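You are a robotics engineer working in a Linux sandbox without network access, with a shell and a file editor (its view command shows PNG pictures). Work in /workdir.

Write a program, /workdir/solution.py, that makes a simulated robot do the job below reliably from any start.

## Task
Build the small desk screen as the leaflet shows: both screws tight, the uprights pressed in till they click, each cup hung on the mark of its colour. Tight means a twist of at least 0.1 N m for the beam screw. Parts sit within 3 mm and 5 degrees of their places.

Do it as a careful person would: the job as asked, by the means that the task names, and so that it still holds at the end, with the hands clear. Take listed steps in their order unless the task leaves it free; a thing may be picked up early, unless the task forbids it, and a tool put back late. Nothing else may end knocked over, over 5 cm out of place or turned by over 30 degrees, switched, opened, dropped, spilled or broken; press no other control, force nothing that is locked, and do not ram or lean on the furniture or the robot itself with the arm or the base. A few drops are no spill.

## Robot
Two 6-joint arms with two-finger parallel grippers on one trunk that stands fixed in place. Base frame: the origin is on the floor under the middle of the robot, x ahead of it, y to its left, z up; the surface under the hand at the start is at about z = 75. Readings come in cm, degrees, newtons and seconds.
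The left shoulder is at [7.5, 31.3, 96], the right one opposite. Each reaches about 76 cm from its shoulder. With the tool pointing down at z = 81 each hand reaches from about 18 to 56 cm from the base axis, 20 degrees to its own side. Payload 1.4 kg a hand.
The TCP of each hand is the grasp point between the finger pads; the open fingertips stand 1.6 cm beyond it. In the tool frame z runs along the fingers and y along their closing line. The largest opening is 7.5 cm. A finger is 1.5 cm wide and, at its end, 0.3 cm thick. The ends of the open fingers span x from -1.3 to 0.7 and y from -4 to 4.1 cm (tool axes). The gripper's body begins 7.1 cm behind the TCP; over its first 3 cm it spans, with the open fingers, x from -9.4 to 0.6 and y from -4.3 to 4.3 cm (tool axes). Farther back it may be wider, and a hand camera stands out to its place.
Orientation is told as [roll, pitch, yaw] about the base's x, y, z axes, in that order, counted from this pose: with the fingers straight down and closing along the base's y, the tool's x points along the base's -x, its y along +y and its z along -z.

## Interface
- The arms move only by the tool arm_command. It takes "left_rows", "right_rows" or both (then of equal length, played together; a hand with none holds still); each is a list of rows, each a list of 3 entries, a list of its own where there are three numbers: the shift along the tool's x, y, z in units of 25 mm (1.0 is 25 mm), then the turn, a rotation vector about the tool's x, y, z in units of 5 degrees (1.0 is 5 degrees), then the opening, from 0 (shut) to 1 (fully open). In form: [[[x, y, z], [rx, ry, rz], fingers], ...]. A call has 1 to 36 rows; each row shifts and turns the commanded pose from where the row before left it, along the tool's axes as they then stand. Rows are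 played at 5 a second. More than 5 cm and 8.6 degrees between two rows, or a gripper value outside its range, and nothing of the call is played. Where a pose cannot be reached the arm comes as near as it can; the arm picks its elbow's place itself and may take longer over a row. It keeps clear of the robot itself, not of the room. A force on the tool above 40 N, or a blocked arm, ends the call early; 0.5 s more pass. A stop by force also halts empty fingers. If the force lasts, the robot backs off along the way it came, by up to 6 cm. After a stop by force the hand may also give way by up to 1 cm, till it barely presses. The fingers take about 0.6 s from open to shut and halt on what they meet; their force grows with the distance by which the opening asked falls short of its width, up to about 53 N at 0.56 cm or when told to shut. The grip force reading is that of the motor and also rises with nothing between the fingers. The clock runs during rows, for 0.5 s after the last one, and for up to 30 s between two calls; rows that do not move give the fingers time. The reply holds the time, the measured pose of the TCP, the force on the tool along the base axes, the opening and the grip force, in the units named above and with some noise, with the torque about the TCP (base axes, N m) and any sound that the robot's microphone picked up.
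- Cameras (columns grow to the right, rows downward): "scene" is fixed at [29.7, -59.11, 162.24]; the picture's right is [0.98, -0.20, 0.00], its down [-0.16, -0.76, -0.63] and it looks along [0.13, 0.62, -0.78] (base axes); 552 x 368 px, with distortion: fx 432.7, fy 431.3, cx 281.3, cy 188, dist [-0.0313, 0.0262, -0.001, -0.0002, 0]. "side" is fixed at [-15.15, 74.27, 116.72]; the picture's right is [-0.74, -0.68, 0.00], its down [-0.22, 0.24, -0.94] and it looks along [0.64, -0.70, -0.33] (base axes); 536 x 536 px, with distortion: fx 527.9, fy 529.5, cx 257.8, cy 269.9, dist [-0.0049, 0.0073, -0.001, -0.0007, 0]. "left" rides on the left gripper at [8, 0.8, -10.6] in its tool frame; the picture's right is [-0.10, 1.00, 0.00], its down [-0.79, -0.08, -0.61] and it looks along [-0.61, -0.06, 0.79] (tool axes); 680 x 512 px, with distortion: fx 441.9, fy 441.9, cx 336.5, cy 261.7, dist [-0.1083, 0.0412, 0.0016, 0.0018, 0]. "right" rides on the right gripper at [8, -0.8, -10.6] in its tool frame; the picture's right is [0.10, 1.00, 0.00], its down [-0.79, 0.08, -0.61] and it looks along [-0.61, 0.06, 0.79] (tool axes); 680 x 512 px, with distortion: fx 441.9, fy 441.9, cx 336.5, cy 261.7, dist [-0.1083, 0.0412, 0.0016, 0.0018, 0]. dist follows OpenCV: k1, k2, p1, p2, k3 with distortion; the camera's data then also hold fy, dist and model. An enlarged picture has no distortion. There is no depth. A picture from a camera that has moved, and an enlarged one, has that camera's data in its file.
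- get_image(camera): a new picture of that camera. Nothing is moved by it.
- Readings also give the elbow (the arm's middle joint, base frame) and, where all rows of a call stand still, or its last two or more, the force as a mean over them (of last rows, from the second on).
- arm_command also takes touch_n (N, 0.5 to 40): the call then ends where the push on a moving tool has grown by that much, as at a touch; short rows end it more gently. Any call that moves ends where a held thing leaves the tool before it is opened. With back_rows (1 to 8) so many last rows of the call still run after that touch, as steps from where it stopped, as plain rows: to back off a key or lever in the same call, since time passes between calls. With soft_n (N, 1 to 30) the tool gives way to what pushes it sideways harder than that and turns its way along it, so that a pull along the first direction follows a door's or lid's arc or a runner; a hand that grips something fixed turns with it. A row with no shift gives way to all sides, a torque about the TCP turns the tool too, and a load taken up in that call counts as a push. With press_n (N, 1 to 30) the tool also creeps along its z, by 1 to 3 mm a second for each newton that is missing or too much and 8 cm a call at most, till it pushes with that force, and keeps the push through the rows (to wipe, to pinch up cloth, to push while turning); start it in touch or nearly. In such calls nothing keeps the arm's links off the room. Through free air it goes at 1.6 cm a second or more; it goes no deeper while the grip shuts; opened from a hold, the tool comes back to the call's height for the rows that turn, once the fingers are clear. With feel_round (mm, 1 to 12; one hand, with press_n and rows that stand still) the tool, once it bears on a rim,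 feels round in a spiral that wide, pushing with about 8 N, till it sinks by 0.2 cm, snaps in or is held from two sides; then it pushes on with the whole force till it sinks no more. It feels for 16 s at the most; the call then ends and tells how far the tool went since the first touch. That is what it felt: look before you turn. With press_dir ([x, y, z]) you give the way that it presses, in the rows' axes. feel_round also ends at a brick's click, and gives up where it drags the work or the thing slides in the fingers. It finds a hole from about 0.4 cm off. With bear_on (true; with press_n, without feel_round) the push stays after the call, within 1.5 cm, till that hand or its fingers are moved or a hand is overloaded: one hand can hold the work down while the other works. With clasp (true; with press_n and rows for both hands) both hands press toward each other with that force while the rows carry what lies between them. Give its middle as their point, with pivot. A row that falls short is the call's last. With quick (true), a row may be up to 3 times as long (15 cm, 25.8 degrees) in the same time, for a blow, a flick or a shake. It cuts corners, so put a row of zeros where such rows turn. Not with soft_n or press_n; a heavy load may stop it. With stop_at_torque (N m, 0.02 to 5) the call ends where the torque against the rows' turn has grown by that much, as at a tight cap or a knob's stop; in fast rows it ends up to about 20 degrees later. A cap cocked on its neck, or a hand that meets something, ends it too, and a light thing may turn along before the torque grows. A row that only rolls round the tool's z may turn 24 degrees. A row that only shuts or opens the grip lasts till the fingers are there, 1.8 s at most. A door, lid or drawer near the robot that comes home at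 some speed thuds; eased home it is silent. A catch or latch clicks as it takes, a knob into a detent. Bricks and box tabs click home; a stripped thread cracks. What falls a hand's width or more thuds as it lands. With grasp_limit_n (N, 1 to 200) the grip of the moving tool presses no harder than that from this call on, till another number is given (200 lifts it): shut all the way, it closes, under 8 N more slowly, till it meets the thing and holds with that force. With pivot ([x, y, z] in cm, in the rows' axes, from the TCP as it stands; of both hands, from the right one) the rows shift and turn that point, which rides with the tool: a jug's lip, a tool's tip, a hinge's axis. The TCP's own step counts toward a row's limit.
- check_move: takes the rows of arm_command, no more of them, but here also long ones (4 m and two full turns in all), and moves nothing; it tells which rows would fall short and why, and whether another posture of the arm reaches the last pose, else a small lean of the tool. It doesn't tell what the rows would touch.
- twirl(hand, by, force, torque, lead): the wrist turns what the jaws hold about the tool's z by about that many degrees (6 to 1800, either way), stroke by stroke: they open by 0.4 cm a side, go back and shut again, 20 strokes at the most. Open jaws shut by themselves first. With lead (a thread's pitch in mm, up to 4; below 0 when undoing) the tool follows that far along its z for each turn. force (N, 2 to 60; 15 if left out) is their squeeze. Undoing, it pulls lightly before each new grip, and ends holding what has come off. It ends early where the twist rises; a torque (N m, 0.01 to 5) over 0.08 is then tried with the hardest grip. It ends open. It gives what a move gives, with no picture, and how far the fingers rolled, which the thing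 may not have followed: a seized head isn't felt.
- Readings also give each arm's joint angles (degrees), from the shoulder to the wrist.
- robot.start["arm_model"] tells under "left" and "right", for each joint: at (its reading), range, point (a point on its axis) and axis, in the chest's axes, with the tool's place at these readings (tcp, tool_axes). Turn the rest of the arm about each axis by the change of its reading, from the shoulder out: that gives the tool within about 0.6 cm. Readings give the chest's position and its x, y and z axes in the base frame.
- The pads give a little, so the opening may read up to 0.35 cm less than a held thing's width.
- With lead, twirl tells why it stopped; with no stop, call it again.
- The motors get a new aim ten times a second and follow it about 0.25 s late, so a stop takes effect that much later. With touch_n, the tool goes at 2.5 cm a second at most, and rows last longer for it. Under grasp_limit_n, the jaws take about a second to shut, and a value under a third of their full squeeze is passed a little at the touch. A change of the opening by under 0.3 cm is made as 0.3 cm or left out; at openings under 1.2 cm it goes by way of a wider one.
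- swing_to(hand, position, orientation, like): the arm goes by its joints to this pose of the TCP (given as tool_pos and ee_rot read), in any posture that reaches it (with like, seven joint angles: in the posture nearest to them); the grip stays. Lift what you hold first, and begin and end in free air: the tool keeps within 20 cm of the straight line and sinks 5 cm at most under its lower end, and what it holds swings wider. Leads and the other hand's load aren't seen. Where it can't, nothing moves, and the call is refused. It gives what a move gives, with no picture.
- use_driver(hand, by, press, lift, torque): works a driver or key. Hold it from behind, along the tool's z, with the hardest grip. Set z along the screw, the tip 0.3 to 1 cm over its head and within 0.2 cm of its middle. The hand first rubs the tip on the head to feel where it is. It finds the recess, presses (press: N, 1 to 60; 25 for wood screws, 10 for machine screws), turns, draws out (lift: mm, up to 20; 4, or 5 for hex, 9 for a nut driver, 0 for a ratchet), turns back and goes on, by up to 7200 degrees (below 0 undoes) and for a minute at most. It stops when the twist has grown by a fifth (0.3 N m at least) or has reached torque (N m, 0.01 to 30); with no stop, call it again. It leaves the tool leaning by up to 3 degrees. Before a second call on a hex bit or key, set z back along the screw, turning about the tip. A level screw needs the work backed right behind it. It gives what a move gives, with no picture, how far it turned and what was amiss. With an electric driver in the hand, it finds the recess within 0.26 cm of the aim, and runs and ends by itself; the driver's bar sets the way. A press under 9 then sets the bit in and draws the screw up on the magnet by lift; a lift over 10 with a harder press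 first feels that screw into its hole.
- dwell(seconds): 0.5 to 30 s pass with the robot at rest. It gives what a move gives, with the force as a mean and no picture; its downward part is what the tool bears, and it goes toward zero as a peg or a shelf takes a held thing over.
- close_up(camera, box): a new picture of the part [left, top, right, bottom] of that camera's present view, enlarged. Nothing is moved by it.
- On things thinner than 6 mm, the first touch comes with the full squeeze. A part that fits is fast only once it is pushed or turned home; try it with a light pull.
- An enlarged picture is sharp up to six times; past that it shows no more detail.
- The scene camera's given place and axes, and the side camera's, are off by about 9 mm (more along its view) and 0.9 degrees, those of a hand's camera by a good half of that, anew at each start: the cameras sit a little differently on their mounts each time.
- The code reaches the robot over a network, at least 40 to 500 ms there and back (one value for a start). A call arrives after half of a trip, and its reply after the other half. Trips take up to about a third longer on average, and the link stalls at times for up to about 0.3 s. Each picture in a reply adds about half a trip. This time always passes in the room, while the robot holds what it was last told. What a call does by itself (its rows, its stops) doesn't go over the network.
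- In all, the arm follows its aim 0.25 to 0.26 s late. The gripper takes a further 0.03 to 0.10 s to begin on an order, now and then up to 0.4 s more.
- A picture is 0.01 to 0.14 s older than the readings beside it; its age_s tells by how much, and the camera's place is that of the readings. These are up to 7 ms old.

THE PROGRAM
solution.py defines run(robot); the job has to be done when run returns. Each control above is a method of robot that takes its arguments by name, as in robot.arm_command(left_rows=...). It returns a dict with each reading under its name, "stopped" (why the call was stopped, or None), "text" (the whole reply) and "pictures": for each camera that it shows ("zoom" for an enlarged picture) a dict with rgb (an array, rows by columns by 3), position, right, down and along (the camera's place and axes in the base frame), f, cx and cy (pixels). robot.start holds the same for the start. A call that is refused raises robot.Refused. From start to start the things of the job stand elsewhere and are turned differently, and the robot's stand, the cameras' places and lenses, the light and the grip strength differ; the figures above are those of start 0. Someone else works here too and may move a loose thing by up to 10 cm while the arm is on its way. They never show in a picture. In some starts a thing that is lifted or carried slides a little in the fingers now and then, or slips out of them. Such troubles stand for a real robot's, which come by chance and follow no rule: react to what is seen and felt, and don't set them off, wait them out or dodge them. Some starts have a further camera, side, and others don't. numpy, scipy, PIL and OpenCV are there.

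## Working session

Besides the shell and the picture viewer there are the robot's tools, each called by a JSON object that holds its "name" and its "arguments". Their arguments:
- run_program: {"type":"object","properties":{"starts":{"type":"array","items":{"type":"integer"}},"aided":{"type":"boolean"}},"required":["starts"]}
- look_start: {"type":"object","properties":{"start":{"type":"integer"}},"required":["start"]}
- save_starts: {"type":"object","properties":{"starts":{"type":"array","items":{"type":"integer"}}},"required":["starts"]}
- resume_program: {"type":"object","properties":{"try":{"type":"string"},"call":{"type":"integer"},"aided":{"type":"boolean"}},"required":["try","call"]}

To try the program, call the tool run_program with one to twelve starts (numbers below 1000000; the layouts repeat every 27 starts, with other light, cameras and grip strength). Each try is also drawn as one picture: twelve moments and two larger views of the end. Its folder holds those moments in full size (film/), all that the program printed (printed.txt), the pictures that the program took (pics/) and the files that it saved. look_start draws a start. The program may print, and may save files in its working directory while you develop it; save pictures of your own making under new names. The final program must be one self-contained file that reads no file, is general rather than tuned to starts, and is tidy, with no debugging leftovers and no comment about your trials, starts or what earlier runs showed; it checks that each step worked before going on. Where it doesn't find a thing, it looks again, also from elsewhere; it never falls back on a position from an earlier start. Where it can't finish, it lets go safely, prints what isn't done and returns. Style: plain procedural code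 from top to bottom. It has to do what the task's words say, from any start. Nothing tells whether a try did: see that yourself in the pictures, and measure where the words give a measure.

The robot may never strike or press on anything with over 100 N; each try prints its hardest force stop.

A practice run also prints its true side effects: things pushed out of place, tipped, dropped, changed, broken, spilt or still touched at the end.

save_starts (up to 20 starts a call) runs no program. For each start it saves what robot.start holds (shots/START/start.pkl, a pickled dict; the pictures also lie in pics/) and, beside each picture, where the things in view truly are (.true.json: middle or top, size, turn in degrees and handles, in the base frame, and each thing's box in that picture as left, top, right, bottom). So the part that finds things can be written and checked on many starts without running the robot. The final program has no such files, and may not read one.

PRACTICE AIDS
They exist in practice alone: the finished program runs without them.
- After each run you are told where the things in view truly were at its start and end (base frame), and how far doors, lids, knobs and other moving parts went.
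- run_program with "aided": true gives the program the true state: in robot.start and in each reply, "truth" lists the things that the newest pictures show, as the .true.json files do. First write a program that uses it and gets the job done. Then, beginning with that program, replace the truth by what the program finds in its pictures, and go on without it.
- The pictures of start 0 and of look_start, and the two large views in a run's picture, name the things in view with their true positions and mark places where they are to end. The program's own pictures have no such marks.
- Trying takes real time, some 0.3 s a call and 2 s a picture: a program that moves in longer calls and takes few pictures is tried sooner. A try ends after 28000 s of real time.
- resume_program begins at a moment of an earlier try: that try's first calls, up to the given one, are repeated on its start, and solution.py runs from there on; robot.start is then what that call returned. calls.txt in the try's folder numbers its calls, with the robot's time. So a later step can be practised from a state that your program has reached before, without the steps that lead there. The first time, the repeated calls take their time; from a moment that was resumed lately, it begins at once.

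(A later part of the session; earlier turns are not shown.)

```bash
cd /workdir/dev; cat haul.py mate.py
```

```text
from handle import *
# ---------------------------------------------------------------- bringing the foot within reach
# Pulled by one stud, the foot trails like a cart whose axle lies TRAIL behind that stud.

TRAIL = 18.0
SITE, SITE_ROOM = np.array([39.5, 1.0, -145.0]), np.array([2.5, 3.0, 14.0])
IN_THE_WAY = ["rail", "beam"] + list(CUPS)
SCREEN = [box((-21, -8, 0), (21, 8, 1)), box((-21, -3, 0), (21, 3, 22))]


def trailing_places(foot, tracks):
    """The foot's places (x, y, yaw) as its stud follows each of the tracks."""
    axle, places = apply(foot, (STUD - TRAIL, 0, 0))[:2], []
    for stud in np.moveaxis(tracks, -2, 0):
        along = unit(stud - axle)
        axle = stud - TRAIL * along
        places.append(np.concatenate([stud - STUD * along, np.degrees(np.arctan2(along[..., 1:], along[..., :1]))], -1))
    return np.stack(places, -2)


def plan_haul(skip):
    """Places through which the foot can be pulled to the building site, clear of the things that stay."""
    foot = where("foot")
    start, part = stud_of(foot)[:2], np.linspace(0, 1, 25)[1:, None]
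    ends = stud_of(flat_poses(SITE))[:2] + RANDOM.normal(size=(1500, 1, 2)) * 3.5
    bends = RANDOM.normal(size=(1500, 1, 2)) * np.linalg.norm(ends - start, axis=-1, keepdims=True) / 6
    places = trailing_places(foot, start + (ends - start) * part + 4 * part * (1 - part) * bends)
    cost = (((places[:, -1] - SITE) / SITE_ROOM) ** 2).sum(1) + (bends[:, 0] ** 2).sum(1) / 20
    places, cost = places[np.argsort(cost)[:200]], np.sort(cost)[:200]
    rim = [(x, y, 0.5) for x in np.linspace(-17, 17, 12) for y in (-5, 5)] + [(x, y, 0.5) for x in (-19, 19) for y in (-2, 2)]
    poses = shift(z=TABLE) @ flat_poses(places[:, 1::2])
    points = np.array(rim) @ poses[..., :3, :3].swapaxes(-1, -2) + poses[..., None, :3, 3]
    nearest = np.min([thing_distance(points, *group).min(-1) for group in surroundings("right", skip + ["foot", "table", "leaflet", "screwdriver"])], 0)
    cost += 3 * np.maximum(2.5 - nearest.min(1), 0) ** 2 + np.maximum(4 - nearest[:, -1], 0) ** 2
    cost += np.maximum(21 - points[:, -1, :24, 0].min(1), 0) ** 2
    trace("  haul plan", places[cost.argmin(), -1], cost.min(), nearest[cost.argmin()].min())  #dbg
    return shift(z=TABLE) @ flat_poses(places[cost.argmin()])


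def swept_space(poses, tool):
    """Spheres that the foot and the hand on its stud pass through."""
    centres, radii = body_spheres(arm_frames("right", reading_for("right", poses @ tool)[0]), 2)
    plate = np.vstack([apply(T, [(x, y, 1) for x in range(-18, 19, 3) for y in (-3, 3)]) for T in poses])
    low = centres[..., 2] - radii < TABLE + 12
    return np.vstack([plate, centres[low]]), np.r_[np.full(len(plate), 2.5), (radii + 0 * low)[low]]


def clear_the_way(robot):
    """Set aside the parts that lie where the foot has to pass."""
    poses = np.vstack([where("foot")[None], plan_haul(IN_THE_WAY)])
    swept = swept_space(poses, choose_grasp("right", "foot", poses[-1:], 0, IN_THE_WAY)["tool"])
    for name in 3 * IN_THE_WAY:
        if name in PLACE and sphere_distance(apply(where(name), outer_points(name)), *swept).min() < 1.2:
            place, worth = choose_stopover(name, lying_ways(name)[:1], poses[-1] @ SEATS[name], 3, swept, [(poses[-1], SCREEN)])
            if worth > HOPELESS:
                move_part(robot, name, place)
            for hand in HANDS:
                put_aside(robot, hand)
            checkpoint("parked_" + name)  #dbg


def stud_of(foot):
    return foot[..., :3, 3] + STUD * foot[..., :3, 0]


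def trail_to(stud):
    """The foot's pose once its stud has been pulled straight to this point."""
    track = np.linspace(stud_of(where("foot")), stud, 5)[1:, :2]
    return shift(z=TABLE) @ flat_poses(trailing_places(where("foot"), track)[-1])


def drag_foot(robot, poses):
    """Pull the foot through these poses with the hand that grips its stud, pushing as hard as it takes."""
    tool, force = inverse(where("foot")) @ where("right"), 9.0
    for _ in range(10):
        stud = stud_of(where("foot"))
        ahead = np.linalg.norm(stud_of(poses) - stud, axis=1)
        if ahead[-1] < 1 or ahead.argmin() == len(poses) - 1 or ARM["right"]["width"] < 0.8 or ARM["right"]["lost"]:
            break
        goal = trail_to(stud_of(poses[np.flatnonzero(ahead < max(3.5, ahead.min() + 1)).max()]))
        heading = unit(stud_of(goal) - stud)
        glide(robot, "right", goal @ tool, 0.7, force * heading)
        reached = stud_of(where("right") @ inverse(tool))
        force = min(force + 1.5 * (stud_of(goal) - reached) @ heading, 22)
        PLACE["foot"] = trail_to(reached)
        loosen_flat("foot", 0.8, 3)
        loosen(("right", "slack"), [0.2, 0.2, 0.2, 0.6, 0.6, 0.3])
        look(robot, "right", ["foot"])
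        trace("  haul", where("foot")[:2, 3], yaw_of(where("foot")), "force", force, "slip", gap(where("foot") @ tool, where("right")), ARM["right"]["width"])  #dbg


def haul_foot(robot):
    """Pull the foot by its right stud, a stretch at a time, to where both hands can work on it."""
    for _ in range(10):
        poses = plan_haul([])
        lengths = np.linalg.norm(stud_of(poses) - stud_of(where("foot")), axis=1)
        if lengths[-1] < 2:
            return True
        poses = poses[lengths < 0.01 + lengths[-1] / np.ceil(lengths[-1] / 13)]
        grasp = choose_grasp("right", "foot", shift(-5) @ poses[-1:], 0)
        if reach_for(robot, "foot", grasp):
            if grip(robot, "foot", grasp):
                drag_foot(robot, poses)
            let_go(robot, "right", "foot", None)
            loosen_flat("foot", 0.5, 2)
            if not is_there(robot, "right", "foot"):
                relocate(robot, "foot")
        if "foot" not in PLACE:
            break
    return False
from haul import *
# ---------------------------------------------------------------- putting a part in its seat
# For each kind: the places on it where it first meets what takes it; then, for each narrow place
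# that it has to pass, how far above its seat that is and the miss allowed along and about its axes.

SCREW_START = 0.52
TIPS = {"spacer": [(0, 0, 0)], "beam": [(-STUD, 0, 0), (STUD, 0, 0)], "screw": [(0, 0, -2)], "upright": [(0, 0, -1.8)],
        "slat": [(-16.5, 0, 0), (16.5, 0, 0)], "rail": [(-POST, 0, 0), (POST, 0, 0)]}
GATES = {"spacer": [(4.0, [0.05, 0.05, 0.12, 1.2, 1.2, 90])],
         "beam": [(1.0, [0.05, 0.05, 0.12, 1, 0.4, 0.25])],
         "screw": [(2.0, [0.04, 0.04, 0.1, 2, 2, 90])],
         "upright": [(1.8, [0.04, 0.04, 0.12, 0.8, 0.8, 1])],
         "slat": [(1.1, [0.05, 0.08, 0.25, 1.2, 0.7, 0.28]), (0, [0.12, 0.08, 0.25, 1.2, 0.7, 0.28])],
         "rail": [(1.1, [0.06, 0.06, 0.12, 1.5, 0.4, 0.25])],
         "cup": [(1.5, [0.15, 0.06, 0.15, 1, 1.5, 1])]}
SUPPORTS = {"screw": ["beam"], "upright": ["beam"], "slat": UPRIGHTS, "rail": UPRIGHTS, "cup": ["rail"]}


def tips_of(name):
    return np.array([(0, CUPS[name][1] - LIP, CUPS[name][2] - 1.9)] if name in CUPS else TIPS[kind_of(name)])


def tip_of(name):
    return shift(*np.mean(tips_of(name), 0))


def gates_of(name):
    stack = SEATS["rail"][2, 3] - SEATS[name][2, 3] if name in SLATS else 0
    return [(stack + height, np.array(room)) for height, room in GATES[kind_of(name)]]


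def entry_of(name):
    """How high above its seat a part first meets what takes it."""
    return gates_of(name)[0][0]


def seat_of(name):
    """Where a part belongs in the room, going by the parts that take it."""
    supports = SUPPORTS.get(kind_of(name), [])
    if supports == UPRIGHTS:
        left, right = (apply(where(upright), (0, 0, 14.2)) for upright in UPRIGHTS)
        along = unit(right - left)
        across = unit(np.cross(Z, along))
        return pose(np.c_[along, across, np.cross(along, across)], (left + right) / 2) @ inverse(SEATS["rail"]) @ SEATS[name]
    return where(supports[0]) @ inverse(SEATS[supports[0]]) @ SEATS[name] if supports else where("foot") @ SEATS[name]


def seat_miss(name):
    """How the part stands to its seat, in the seat's axes."""
    return gap(seat_of(name), where(name))


def tip_misses(name):
    """How far each tip of the part is from its place, in the seat's axes."""
    return apply(inverse(seat_of(name)) @ where(name), tips_of(name)) - tips_of(name)


def after_contact(hand):
    """Pressing may have shifted things a little: the arm in its play, the foot on the table, a part in the fingers."""
    loosen((hand, "slack"), np.full(6, 0.1))
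    loosen_flat("foot", 0.03, 0.1)
    if held_by(hand):
        loosen_grip(held_by(hand), 0.03, 1.2 if held_by(hand) in SLATS else 0.4)


def post_watcher(robot, hand, name):
    """Bring the other hand's camera to where it sees the part meet its seat."""
    seat, entry = seat_of(name), entry_of(name)
    tips = apply(shift(z=entry + 0.3) @ seat, tips_of(name))
    points = [tip + offset for tip in tips for offset in 1.3 * np.array([X, -X, Y, -Y, 0 * Z])]
    others = reading_for(hand, np.array([tool_for(name, shift(z=up) @ seat) for up in (entry, entry + 3, entry / 2, 0)]))[0]
    span = np.linalg.norm(tips[0] - tips[-1])
    set_grip(robot, OTHER[hand], 0.5)
    for _ in range(2):
        goal = viewpoint(OTHER[hand], points, (15 + span / 2, 42 + span), 20, others, camera_pose(hand)[:3, 2], [name], 2.5)
        if goal is not None and travel(robot, OTHER[hand], goal):
            return True
    return False


def watch(robot, name, eyes):
    """Look closely at a part and at its seat; tells for each of the two whether it was seen."""
    spots = [(tip, 3.5 if name in SPACERS else 2.5) for tip in apply(where(name), tips_of(name))]
    loosen(name, [0.01, 0.01, 0.01, 0.1, 0.1, 0.1])
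    seen = {"part": False, "seat": False}
    for eye in eyes:
        shares = look(robot, eye, ["foot", *SUPPORTS.get(kind_of(name), []), name], spots)
        for key, share in shares.items():
            seen["part" if key == name else "seat"] |= share > 0
        trace("  watch", eye, name, list(shares.values()), seat_miss(name), "sd", np.sqrt(np.diag(relative_rates(name, "foot") @ COVER @ relative_rates(name, "foot").T)))  #dbg
    return seen


def shoulder_lines(hand, name):
    """How far each tip of the part moves for one degree of the shoulder."""
    return np.array([joint_rates(arm_frames(hand), shift(*tip))[:3] @ SHOULDER for tip in apply(where(name), tips_of(name))])


def waiting_place(hand, name, height, room, aside=(0, 0)):
    """Where a part waits above a narrow place, so that a turn of the shoulder alone takes its tips through.

    A long part waits tilted, as its far end will sink faster. A slat that is between the uprights isn't pulled back.
    """
    lines, heights = shoulder_lines(hand, name), tip_misses(name)[:, 2]
    if name in SLATS and heights.min() < entry_of(name) - 0.25:
        heights = np.where(heights < height - 0.25, heights, np.maximum(heights, height + 0.4))
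    else:
        level = height - 0.6 * (name in SLATS)
        heights = level + (height + 2 * room[2] - level) * lines[:, 2] / lines[:, 2].max()
    slope = np.degrees((heights[0] - heights[-1]) / max(np.ptp(tips_of(name)[:, 0]), 1))
    back = (heights.mean() - height) * lines.mean(0) / lines[:, 2].mean()
    return shift(*back) @ seat_of(name) @ shift(*aside, height) @ spin(Y, slope)


def line_up(robot, hand, name, eyes, height, room, aside):
    """Hold a part at its waiting place, by turns nudging it and looking; tells whether it is near."""
    tip = tip_of(name)
    for attempt in range(6):
        goal = waiting_place(hand, name, height, room, aside)
        miss = np.linalg.norm(gap(where(name) @ tip, goal @ tip) / room)
        if not still_held(robot, hand, name) or reading_for(hand, tool_for(name, goal))[1] < 0:
            return False
        if attempt == 5 or attempt and miss < 1.6:
            return miss < 4
        if pose_distance(where(name), goal) > 1.2:
            glide(robot, hand, tool_for(name, shift(z=0.2) @ goal), 0.4)
        settle(robot, hand, goal @ tip, PLACE[name] @ tip, room, 14)
        watch(robot, name, eyes)


def dip(robot, hand, name, height):
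    """Lower the part by the shoulder alone, till each tip is down to this height above its place or one is far below that."""
    for extra in (0.2, 0.6, 1.0, 1.5, 2.0):
        left = tip_misses(name)[:, 2] - height
        if left.max() < 0.05 or left.min() < (-3 if name in SLATS else -0.7):
            break
        rest, angle = rest_aim(hand, ARM[hand]["read"]), (left / -shoulder_lines(hand, name)[:, 2]).max()
        play(robot, hand, [rest + SHOULDER * (FRICTION + extra + angle / 2)] * 2 + [rest + SHOULDER * angle / 2])
        trace("   dip", extra, seat_miss(name), tip_misses(name)[:, 2])  #dbg
    after_contact(hand)


def fetch(robot, name):
    """Take a part in a way that suits its seat, by way of another place if that makes it easier; tells whether it is in a hand."""
    seat, rise = seat_of(name) @ shift(z=SCREW_START * (name in SCREWS)), entry_of(name) + 2
    grasp = best_grasp(name, seat @ likenesses(name), rise)
    if grasp["appeal"] < COMFORTABLE:
        place, worth = choose_stopover(name, lying_ways(name), seat, rise)
        if worth > max(HOPELESS, grasp["appeal"] + 2):
            if not move_part(robot, name, place):
                return False
            grasp = best_grasp(name, seat @ likenesses(name), rise)
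    if grasp["appeal"] < HOPELESS or not take(robot, name, grasp, max(4, rise - seat_miss(name)[2]) if CARRIER[name] == "foot" else 4):
        return False
    relabel(name, inverse(grasp["goal"]) @ seat)
    return True


def present(robot, hand, name):
    """Hold a part a little above its seat; tells which cameras see it there."""
    staging = shift(0, -2, entry_of(name) + 0.7) if name in CUPS else shift(z=entry_of(name) + 2)
    if not carry(robot, hand, name, seat_of(name) @ staging):
        return []
    eyes = [hand] + [OTHER[hand]] * post_watcher(robot, hand, name)
    if not watch(robot, name, eyes)["seat"]:
        relocate(robot, "foot")
        return []
    glide(robot, hand, tool_for(name, shift(z=0.35) @ waiting_place(hand, name, *gates_of(name)[0])), 0.4)
    return eyes


def pass_gate(robot, hand, name, eyes, height, room):
    """Bring the tips of a part past a narrow place, trying a little to one side or another where one bears on its rim."""
    depth = 0.5 if name in SLATS else 0.4
    for attempt in range(6):
        misses = tip_misses(name)
        if misses[:, 2].max() < height - depth / 2:
            break
        in_line = attempt == 0 and height < entry_of(name) and abs(misses[:, 1]).max() < 0.1
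        if not in_line and not line_up(robot, hand, name, eyes, height, room, RANDOM.normal(size=2) * 0.06 * (attempt > 1)):
            break
        dip(robot, hand, name, height - depth)
        watch(robot, name, eyes)
        trace("ENTER", name, attempt, height, tip_misses(name), seat_miss(name))  #dbg
    return CARRIER.get(name) == hand and tip_misses(name)[:, 2].max() < height - depth / 2


def lower(robot, hand, name, eyes, height):
    """Lower a part that has entered its seat till it is this high above it, or gets no farther."""
    stalls = 0
    while seat_miss(name)[2] > height + 0.1 and stalls < 2:
        before = seat_miss(name)[2]
        goal = max(before - 1.5, height - 0.1)
        glide(robot, hand, tool_for(name, shift(z=goal) @ seat_of(name)), 0.3, -3 * Z)
        trace("LOWER", seat_miss(name))  #dbg
        stalls += seat_miss(name)[2] > (before + goal) / 2
    after_contact(hand)
    watch(robot, name, eyes)
```

```bash
cd /workdir/dev; cat screw.py build.py devrun.py trace0.py
```

```text
from mate import *
# ---------------------------------------------------------------- turning a screw with the fingers
# The tool leans so that its fingertips are right under the wrist, which can then roll it round the screw by itself.

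TIGHT, WRIST_DRAG = 0.13, 0.05
LONG_STROKE, SHORT_STROKE = (84, 28, -28, -84), (27, 9, -9, -27)
RUNNING_TWISTS = []
HEAD_GRASP = grasp_pose((0, 0, 0), 0, 11) @ shift(-0.25, 0, -1.65)


def wrist_stroke(hand, read, rolls):
    """Readings that follow on from read, with the wrist at each of the rolls and the fingertips in their place."""
    pivot, reads = inverse(HEAD_GRASP), []
    goal = (arm_frames(hand, read)[6] @ pivot)[:3, 3]
    for roll in rolls:
        read = np.r_[read[:5], roll]
        for _ in range(4):
            frames = arm_frames(hand, read)
            point = (frames[6] @ pivot)[:3, 3]
            read[3:5] += np.linalg.solve(joint_rates(frames, shift(*point))[:2, 3:5], (goal - point)[:2])
        reads.append(read)
    return np.array(reads)


def stroke_start(hand, name, height, roll):
    """The tool's pose at which a stroke begins, with the fingertips this high above the beam."""
    head = seat_of(name)[:3, 3] + (height + 0.22) * Z
    out = head - BASE[hand]
    middle = reading_for(hand, flat_pose(*head[:2], np.degrees(np.arctan2(out[1], out[0])), head[2]) @ HEAD_GRASP)[0]
    return arm_frames(hand, wrist_stroke(hand, middle, [roll])[0])[6]


def roll_to(robot, hand, roll, push=0 * Z):
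    read = ARM[hand]["read"]
    return track(robot, hand, wrist_stroke(hand, read, np.linspace(read[5], roll, 3 + int(abs(roll - read[5]) / 8))[1:]), push)


def head_height(robot, hand, name):
    """Look how far a screw still stands out of the beam."""
    loosen(name, [0, 0, 0.05, 0, 0, 0])
    look(robot, hand, ["foot", "beam", name], small_spot(name))
    return seat_miss(name)[2]


def pinch_head(robot, hand, name, roll):
    """Set the fingertips on the beam beside a screw's head, with the wrist at this roll, and shut them."""
    roll_to(robot, hand, roll)
    take_aim(robot, hand)
    head_height(robot, hand, name)
    goal = stroke_start(hand, name, 0.08, roll)
    tip = inverse(goal) @ shift(*(goal @ inverse(HEAD_GRASP))[:3, 3])
    settle(robot, hand, goal @ tip, tip, [0.1, 0.1, 0.1, 3, 3, 10], 6)
    play(robot, hand, [rest_aim(hand, ARM[hand]["read"]) + SHOULDER * (FRICTION + 0.6)] * 2)
    set_grip(robot, hand, 0)


def turn_head(robot, hand, name, rolls):
    """Pinch the head and turn it from the first of the rolls to the last; gives the twist that is felt at each of the others."""
    pinch_head(robot, hand, name, rolls[0])
    twists = []
    for roll in rolls[1:]:
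        if 0.75 < ARM[hand]["width"] < 1.2 and not ARM[hand]["lost"]:
            reply = roll_to(robot, hand, roll, -3.5 * Z)
            lever = (where(hand) - seat_of(name))[:3, 3] / 100
            twists.append(reply[hand + "_ft_torque"][2] + np.cross(lever, reply[hand + "_ft_force"])[2])
    PLACE[name] = PLACE[name] @ shift(z=-np.clip((rolls[0] - ARM[hand]["read"][5]) / 3600, 0, max(seat_miss(name)[2], 0)))
    trace("STROKE", "h", seat_miss(name)[2], screws_truth(), "w", ARM[hand]["width"], np.array(twists), "head", apply(inverse(where(hand)), seat_of(name)[:3, 3]))  #dbg
    relax(robot, hand)
    set_grip(robot, hand, 2.6)
    take_aim(robot, hand)
    after_contact(hand)
    return np.array(twists)


def tighten(robot, hand, name):
    """Turn a screw down till its head is on the beam and, in three strokes, resists with more than the twist asked for."""
    ARM[hand]["grip"] = 2.6
    if not travel_to(robot, hand, stroke_start(hand, name, 2.5, LONG_STROKE[0])):
        return False
    head_height(robot, hand, name)
    glide(robot, hand, stroke_start(hand, name, 0.4, LONG_STROKE[0]), 0.4)
    near, firm, empty = False, 0, 0
    for _ in range(26):
        twists = turn_head(robot, hand, name, SHORT_STROKE if near else LONG_STROKE)
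        empty = 0 if len(twists) else empty + 1
        if seat_miss(name)[2] > 0.2:
            RUNNING_TWISTS.extend(twists)
        elif len(twists) > 1:
            excess = twists.max() - np.median(RUNNING_TWISTS + [WRIST_DRAG])
            firm, near = firm + (excess > TIGHT), excess > 0.6 * TIGHT
        if firm == 3 or empty == 3:
            break
    glide(robot, hand, shift(z=3) @ where(hand), 0.6)
    return firm > 0
from screw import *
# ---------------------------------------------------------------- building the screen


def clicked(reply):
    return any(sound in line for line in reply["text"].split("\n") if line.startswith("heard") for sound in ("snap", "click"))


def push(robot, hand, force, point):
    """Push down with a point of the tool for a moment, and ease off again."""
    read = ARM[hand]["read"]
    rest, lead = rest_aim(hand, read), force_lead(hand, read, -force * Z, point)
    reply = play(robot, hand, [rest + part * lead for part in (0.3, 0.6, 0.85, 1, 1, 1, 1, 0.6, 0.3, 0)])
    trace("PUSH", force, reply[hand + "_ft_force"], ARM[hand]["read"] - read, clicked(reply))  #dbg
    return reply


def press_home(robot, hand, name):
    """Push the upright in the hand down its own axis, harder and harder, till it clicks."""
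    return any(clicked(push(robot, hand, force, PLACE[name][:3, 3])) for force in range(14, 43, 4))


def centre_cup(robot, hand, name, eyes):
    """Shift a cup that is hooked over the rail to the middle of its mark, and let it down there."""
    tip = shift(0, CUPS[name][1] - HOOK / 2, CUPS[name][2])
    for _ in range(4):
        settle(robot, hand, shift(z=0.25) @ seat_of(name) @ tip, PLACE[name] @ tip, [0.05, 0.15, 0.12, 2, 0.8, 2])
        dip(robot, hand, name, 0.05)
        watch(robot, name, eyes)
        if abs(gap(seat_of(name) @ tip, where(name) @ tip)[0]) < 0.1:
            break


def centre_screw(robot, hand, name, eyes):
    """Shift a screw that stands in the beam's hole to the axis of its stud; the beam comes along."""
    for _ in range(3):
        goal = where("foot") @ SEATS[name] @ shift(z=SCREW_START + 0.1)
        trace("CENTRE", gap(goal, where(name)), gap(where("foot") @ SEATS["beam"], where("beam")))  #dbg
        if np.linalg.norm(gap(goal, where(name))[:2]) < 0.08:
            break
        settle(robot, hand, goal, PLACE[name], [0.04, 0.04, 0.12, 2, 2, 90])
        loosen_flat("beam", 0.06, 0.3)
        watch(robot, name, eyes)


def suppose_seated(name, doubt):
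    seat = inverse(where("foot")) @ seat_of(name) @ shift(z=SCREW_START * (name in SCREWS))
    relabel(name, spin(Z, -gap(seat, PLACE[name])[5] * (name in SPACERS + SCREWS)))
    suppose(name, "foot", seat, doubt)


def is_seated(robot, name):
    """Look whether a part that was left in its seat sits right there; of them all, only a cup can have fallen out."""
    tips = apply(where(name), tips_of(name))
    points = [tip + offset for tip in tips for offset in 2.5 * np.array([X, -X, Y, -Y, Z])]
    span = np.linalg.norm(tips[0] - tips[-1])
    for hand in ("left", "right", "left"):
        go_home(robot, OTHER[hand])
        goal = viewpoint(hand, points, (18 + span / 2, 32 + span), 35, skip=[name], margin=2.5)
        if goal is not None and travel(robot, hand, goal) and watch(robot, name, [hand])["part"]:
            trace("CHECK", name, seat_miss(name), tip_misses(name))  #dbg
            room = np.array([1.5, 0.8, 0.6]) if name in SLATS else 0.35
            return (np.maximum(tip_misses(name), -tip_misses(name) * [1, 1, 0]) < room).all() and abs(seat_miss(name)[3:5]).max() < 5
    if name in CUPS:
        find_again(robot, name)
    return name not in CUPS


def put(robot, name):
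    """Take a part and leave it in its seat; tells whether it is in."""
    if CARRIER[name] not in HANDS and not fetch(robot, name):
        return False
    hand = CARRIER[name]
    eyes = present(robot, hand, name)
    if not eyes or not all(pass_gate(robot, hand, name, eyes, *gate) for gate in gates_of(name)):
        return False
    checkpoint("entered_" + name)  #dbg
    height = {"screw": SCREW_START + 0.1, "upright": 0.1, "cup": 0.5}.get(kind_of(name), 0)
    lower(robot, hand, name, eyes, height)
    if not still_held(robot, hand, name) or tip_misses(name)[:, 2].max() > height + 0.6:
        return False
    if name in CUPS:
        centre_cup(robot, hand, name, eyes)
    if name in SCREWS:
        centre_screw(robot, hand, name, eyes)
    if name in UPRIGHTS and not press_home(robot, hand, name):
        return False
    go_home(robot, OTHER[hand])
    let_go(robot, hand, name, "foot")
    loosen(name, [0.15, 0.15, 0.4, 2, 2, 2])
    after_contact(hand)
    suppose_seated(name, [0.03, 0.03, 0.1, 0.5, 0.5, 1] if name in SCREWS else [0.3, 0.15, 0.3, 1.5, 1, 1])
    if name in SCREWS:
        checkpoint("in_" + name)  #dbg
        return tighten(robot, hand, name)
    if not is_seated(robot, name) and name not in UPRIGHTS:
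        return False
    if name not in CUPS:
        suppose_seated(name, [0.03, 0.03, 0.03, 0.15, 0.15, 0.7] if name in UPRIGHTS else [0.1, 0.07, 0.03, 0.3, 0.15, 0.3])
    return True


def lift_out(robot, hand):
    """Raise a part that hasn't gone into its seat till it is clear of it."""
    name = held_by(hand)
    if "foot" in PLACE and np.linalg.norm(seat_miss(name)[:2]) < 3:
        glide(robot, hand, shift(z=max(entry_of(name) + 2 - seat_miss(name)[2], 0)) @ where(hand), 0.4)


def do_step(robot, name):
    """Fit one part, trying again where that fails, and with a fresh grasp every other time; tells whether it is in."""
    for attempt in range(6):
        if name not in PLACE or "foot" not in PLACE:
            break
        done = tighten(robot, "left", name) if name in SCREWS and CARRIER[name] == "foot" else put(robot, name)
        trace("PUT", name, done, [r for r in against_truth() if r[0] == name])  #dbg
        if done:
            return True
        if CARRIER.get(name) in HANDS:
            lift_out(robot, CARRIER[name])
            if attempt % 2 and name not in SCREWS + UPRIGHTS:
                put_aside(robot, CARRIER[name])
    return False


def build(robot, undone):
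    """Do the steps in their order, and strike each from the list once it is done."""
    if not survey(robot):
        return
    checkpoint("survey")  #dbg
    clear_the_way(robot)
    if not haul_foot(robot):
        return
    checkpoint("haul")  #dbg
    assemble(robot, undone)


def assemble(robot, undone):
    while undone:
        trace("=====", undone[0])  #dbg
        if not do_step(robot, undone[0]):
            break
        checkpoint("done_" + undone[0])  #dbg
        undone.pop(0)


def job(robot):
    undone = list(SEATS)
    begin_belief(robot.start)
    begin_driving(robot)
    try:
        build(robot, undone)
    except Exception as trouble:
        trace(__import__("traceback").format_exc())  #dbg
        print("Stopped by", repr(trouble))
    for hand in HANDS:
        put_aside(robot, hand)
        go_home(robot, hand)
    print("Not done: " + ", ".join(undone) if undone else "The desk screen is built.")
from build import *
import pickle,time as _time,os,copy,traceback
DEV={'n':0,'t':0,'truth':{},'views':[],'pic':None,'draw':True,'log':[]}
KIND={'screen foot':('foot',2.4),'round spacer':('spacer',1.5),'short beam':('beam',1.2),'felt slat':('slat',2.2),'top rail':('rail',0.7),'grooved upright':('upright',6.75),'beam screw':('screw',-0.8),'fittings block':('block',1.1),'pen cup':('pen',4.4),'clip cup':('clip',2.7),'note cup':('note',3.4)}
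class Proxy:
    def __init__(s,r): s.r=r; s.start=r.start; s.Refused=r.Refused
    def __getattr__(s,n):
        def f(**k):
            DEV['n']+=1
            if DEV['t']>DEV.get('cap',4200): raise TimeoutError('cap')
            r=getattr(s.r,n)(**k); DEV['t']=r.get('time',DEV['t'])
            if r.get('truth'): DEV['truth']=r['truth']
            if r.get('pictures'): DEV['pic']=(DEV['n'],{kk:v for kk,v in list(r['pictures'].values())[0].items() if kk!='rgb'})
            extra=[l for l in r['text'].split('\n') if not l.startswith(('stops so far','time','left_','right_','chest','left joints','right joints','truth'))]
            if extra and n not in('get_image','close_up'): trace('REPLY',DEV['n'],n,' | '.join(extra)[:600])
            DEV['reply']=r
            DEV['log'].append((DEV['n'],n,{a:b for a,b in k.items() if 'rows' not in a},{a:b for a,b in r.items() if a not in('pictures','text','truth')},{h:ARM[h].get('aim') for h in ARM}))
            return r
        return f
def keep_view(hand): DEV['views'].append((hand,{h:(ARM[h]['read'].copy(),ARM[h]['width']) for h in HANDS},DEV['pic']))
def overlay(hand,view):
    im=view['smooth']; im=(255*(np.clip(im/np.percentile(im,99.5),0,1))**0.7).astype(np.uint8)[...,::-1].copy()
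    Ci=inverse(camera_pose(hand))
    for name in PLACE:
        T=Ci@where(name); e=visible_edges(view,SHAPES[name],T,[],spacing=7)
        if len(e['local'])==0: continue
        e=visible_edges(view,SHAPES[name],T,solids_in_view(hand,[name]),spacing=7)
        if len(e['local'])==0: continue
        at,n,_,_=edge_pixels(view,e,T); off,there,_=find_edges(view,at,n,2)
        for p,ok in zip(at,there&(abs(off)<1.3)): cv2.circle(im,(int(p[0]*8),int(p[1]*8)),7,(0,255,0) if ok else (0,0,255),-1,cv2.LINE_AA,3)
    return im
def show(hand,views):
    trace('  SHOW',DEV['n']-len(views)+1,hand,len(views),'t',DEV['t'])
    if DEV['draw']:
        for i,v in enumerate(views): cv2.imwrite(f"ov_{DEV['n']-len(views)+1+i:04d}_{hand}.jpg",overlay(hand,v))
def against_truth(things=None):
    things=things or DEV['truth']; things=things.get('things',things) if isinstance(things,dict) else things
    out=[]
    for name in PLACE:
        T=where(name); best=None
        for t in things:
            if t['name'] in KIND and KIND[t['name']][0] in name.split():
                d=apply(T,(0,0,KIND[t['name']][1]))-t['centre']
                if best is None or np.linalg.norm(d)<np.linalg.norm(best[0]): best=(d,wrap(yaw_of(T)-t['yaw'],SHAPES[name]['period'] or 1e-3),t['tilt'])
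        if best: out.append((name,)+best)
    return out
STATE=['ARM','PLACE','CARRIER','FIXTURES','NOTES']
def checkpoint(tag):
    trace('CHECKPOINT',tag,'call',DEV['n'],'t',DEV['t'],'cpu',_time.process_time())
    pickle.dump(({k:globals()[k] for k in STATE if k in globals()},COVER,DEV['n']),open(f'cp_{tag}.pkl','wb'))
def restore(path):
    st,cov,DEV['n']=pickle.load(open(path,'rb')); COVER[:]=cov
    for k,v in st.items():
        if k in STATE: globals()[k].clear(); globals()[k].update(v)
    for h in ARM: ARM[h].setdefault('lost',False); ARM[h].setdefault('dropped',False); ARM[h].setdefault('held',0); ARM[h].setdefault('refused',[])
def harness(robot,body):
    TRACE.append(open('trace.txt','w')); robot=Proxy(robot); cv2.setNumThreads(1)
    try: body(robot)
    except Exception: trace(traceback.format_exc()); print(traceback.format_exc()[-700:])
    finally:
        pickle.dump((DEV['views'],DEV['log']),open('log.pkl','wb')); trace('END calls',DEV['n'],'t',DEV['t'],'cpu',_time.process_time())
def truth_list():
    t=DEV['truth']; return t.get('things',t) if isinstance(t,dict) else t
def final_truth(robot):
    things={}
    for cam in ('scene','left','right'):
        robot.get_image(camera=cam)
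        for t in truth_list(): things[(t['name'],tuple(t['centre']))]=t
    foot=[t for t in things.values() if t['name']=='screen foot']
    if foot:
        F=flat_pose(*foot[0]['centre'][:2],foot[0]['yaw'])
        trace('FINAL',[(t['name'].split()[0],apply(inverse(F),t['centre']),t['tilt']) for t in things.values() if t['name'] in KIND and t['centre'][2]>77.25 and t is not foot[0]])
def screws_truth():
    return [(x['centre'][2],x['yaw']) for x in truth_list() if x['name']=='beam screw' and x['centre'][2]>79]
import numpy as _np
TRACE=[]
def _fmt(x):
    if isinstance(x,(float,_np.floating)): return f'{x:.2f}'
    if isinstance(x,_np.ndarray): return '['+' '.join(f'{v:.2f}' for v in x.ravel())+']'
    if isinstance(x,(list,tuple)): return '('+' '.join(_fmt(v) for v in x)+')'
    return str(x)
def trace(*a):
    s=' '.join(_fmt(x) for x in a)
    if TRACE: TRACE[0].write(s+'\n'); TRACE[0].flush()
def show(*a): pass
def checkpoint(*a): pass
```

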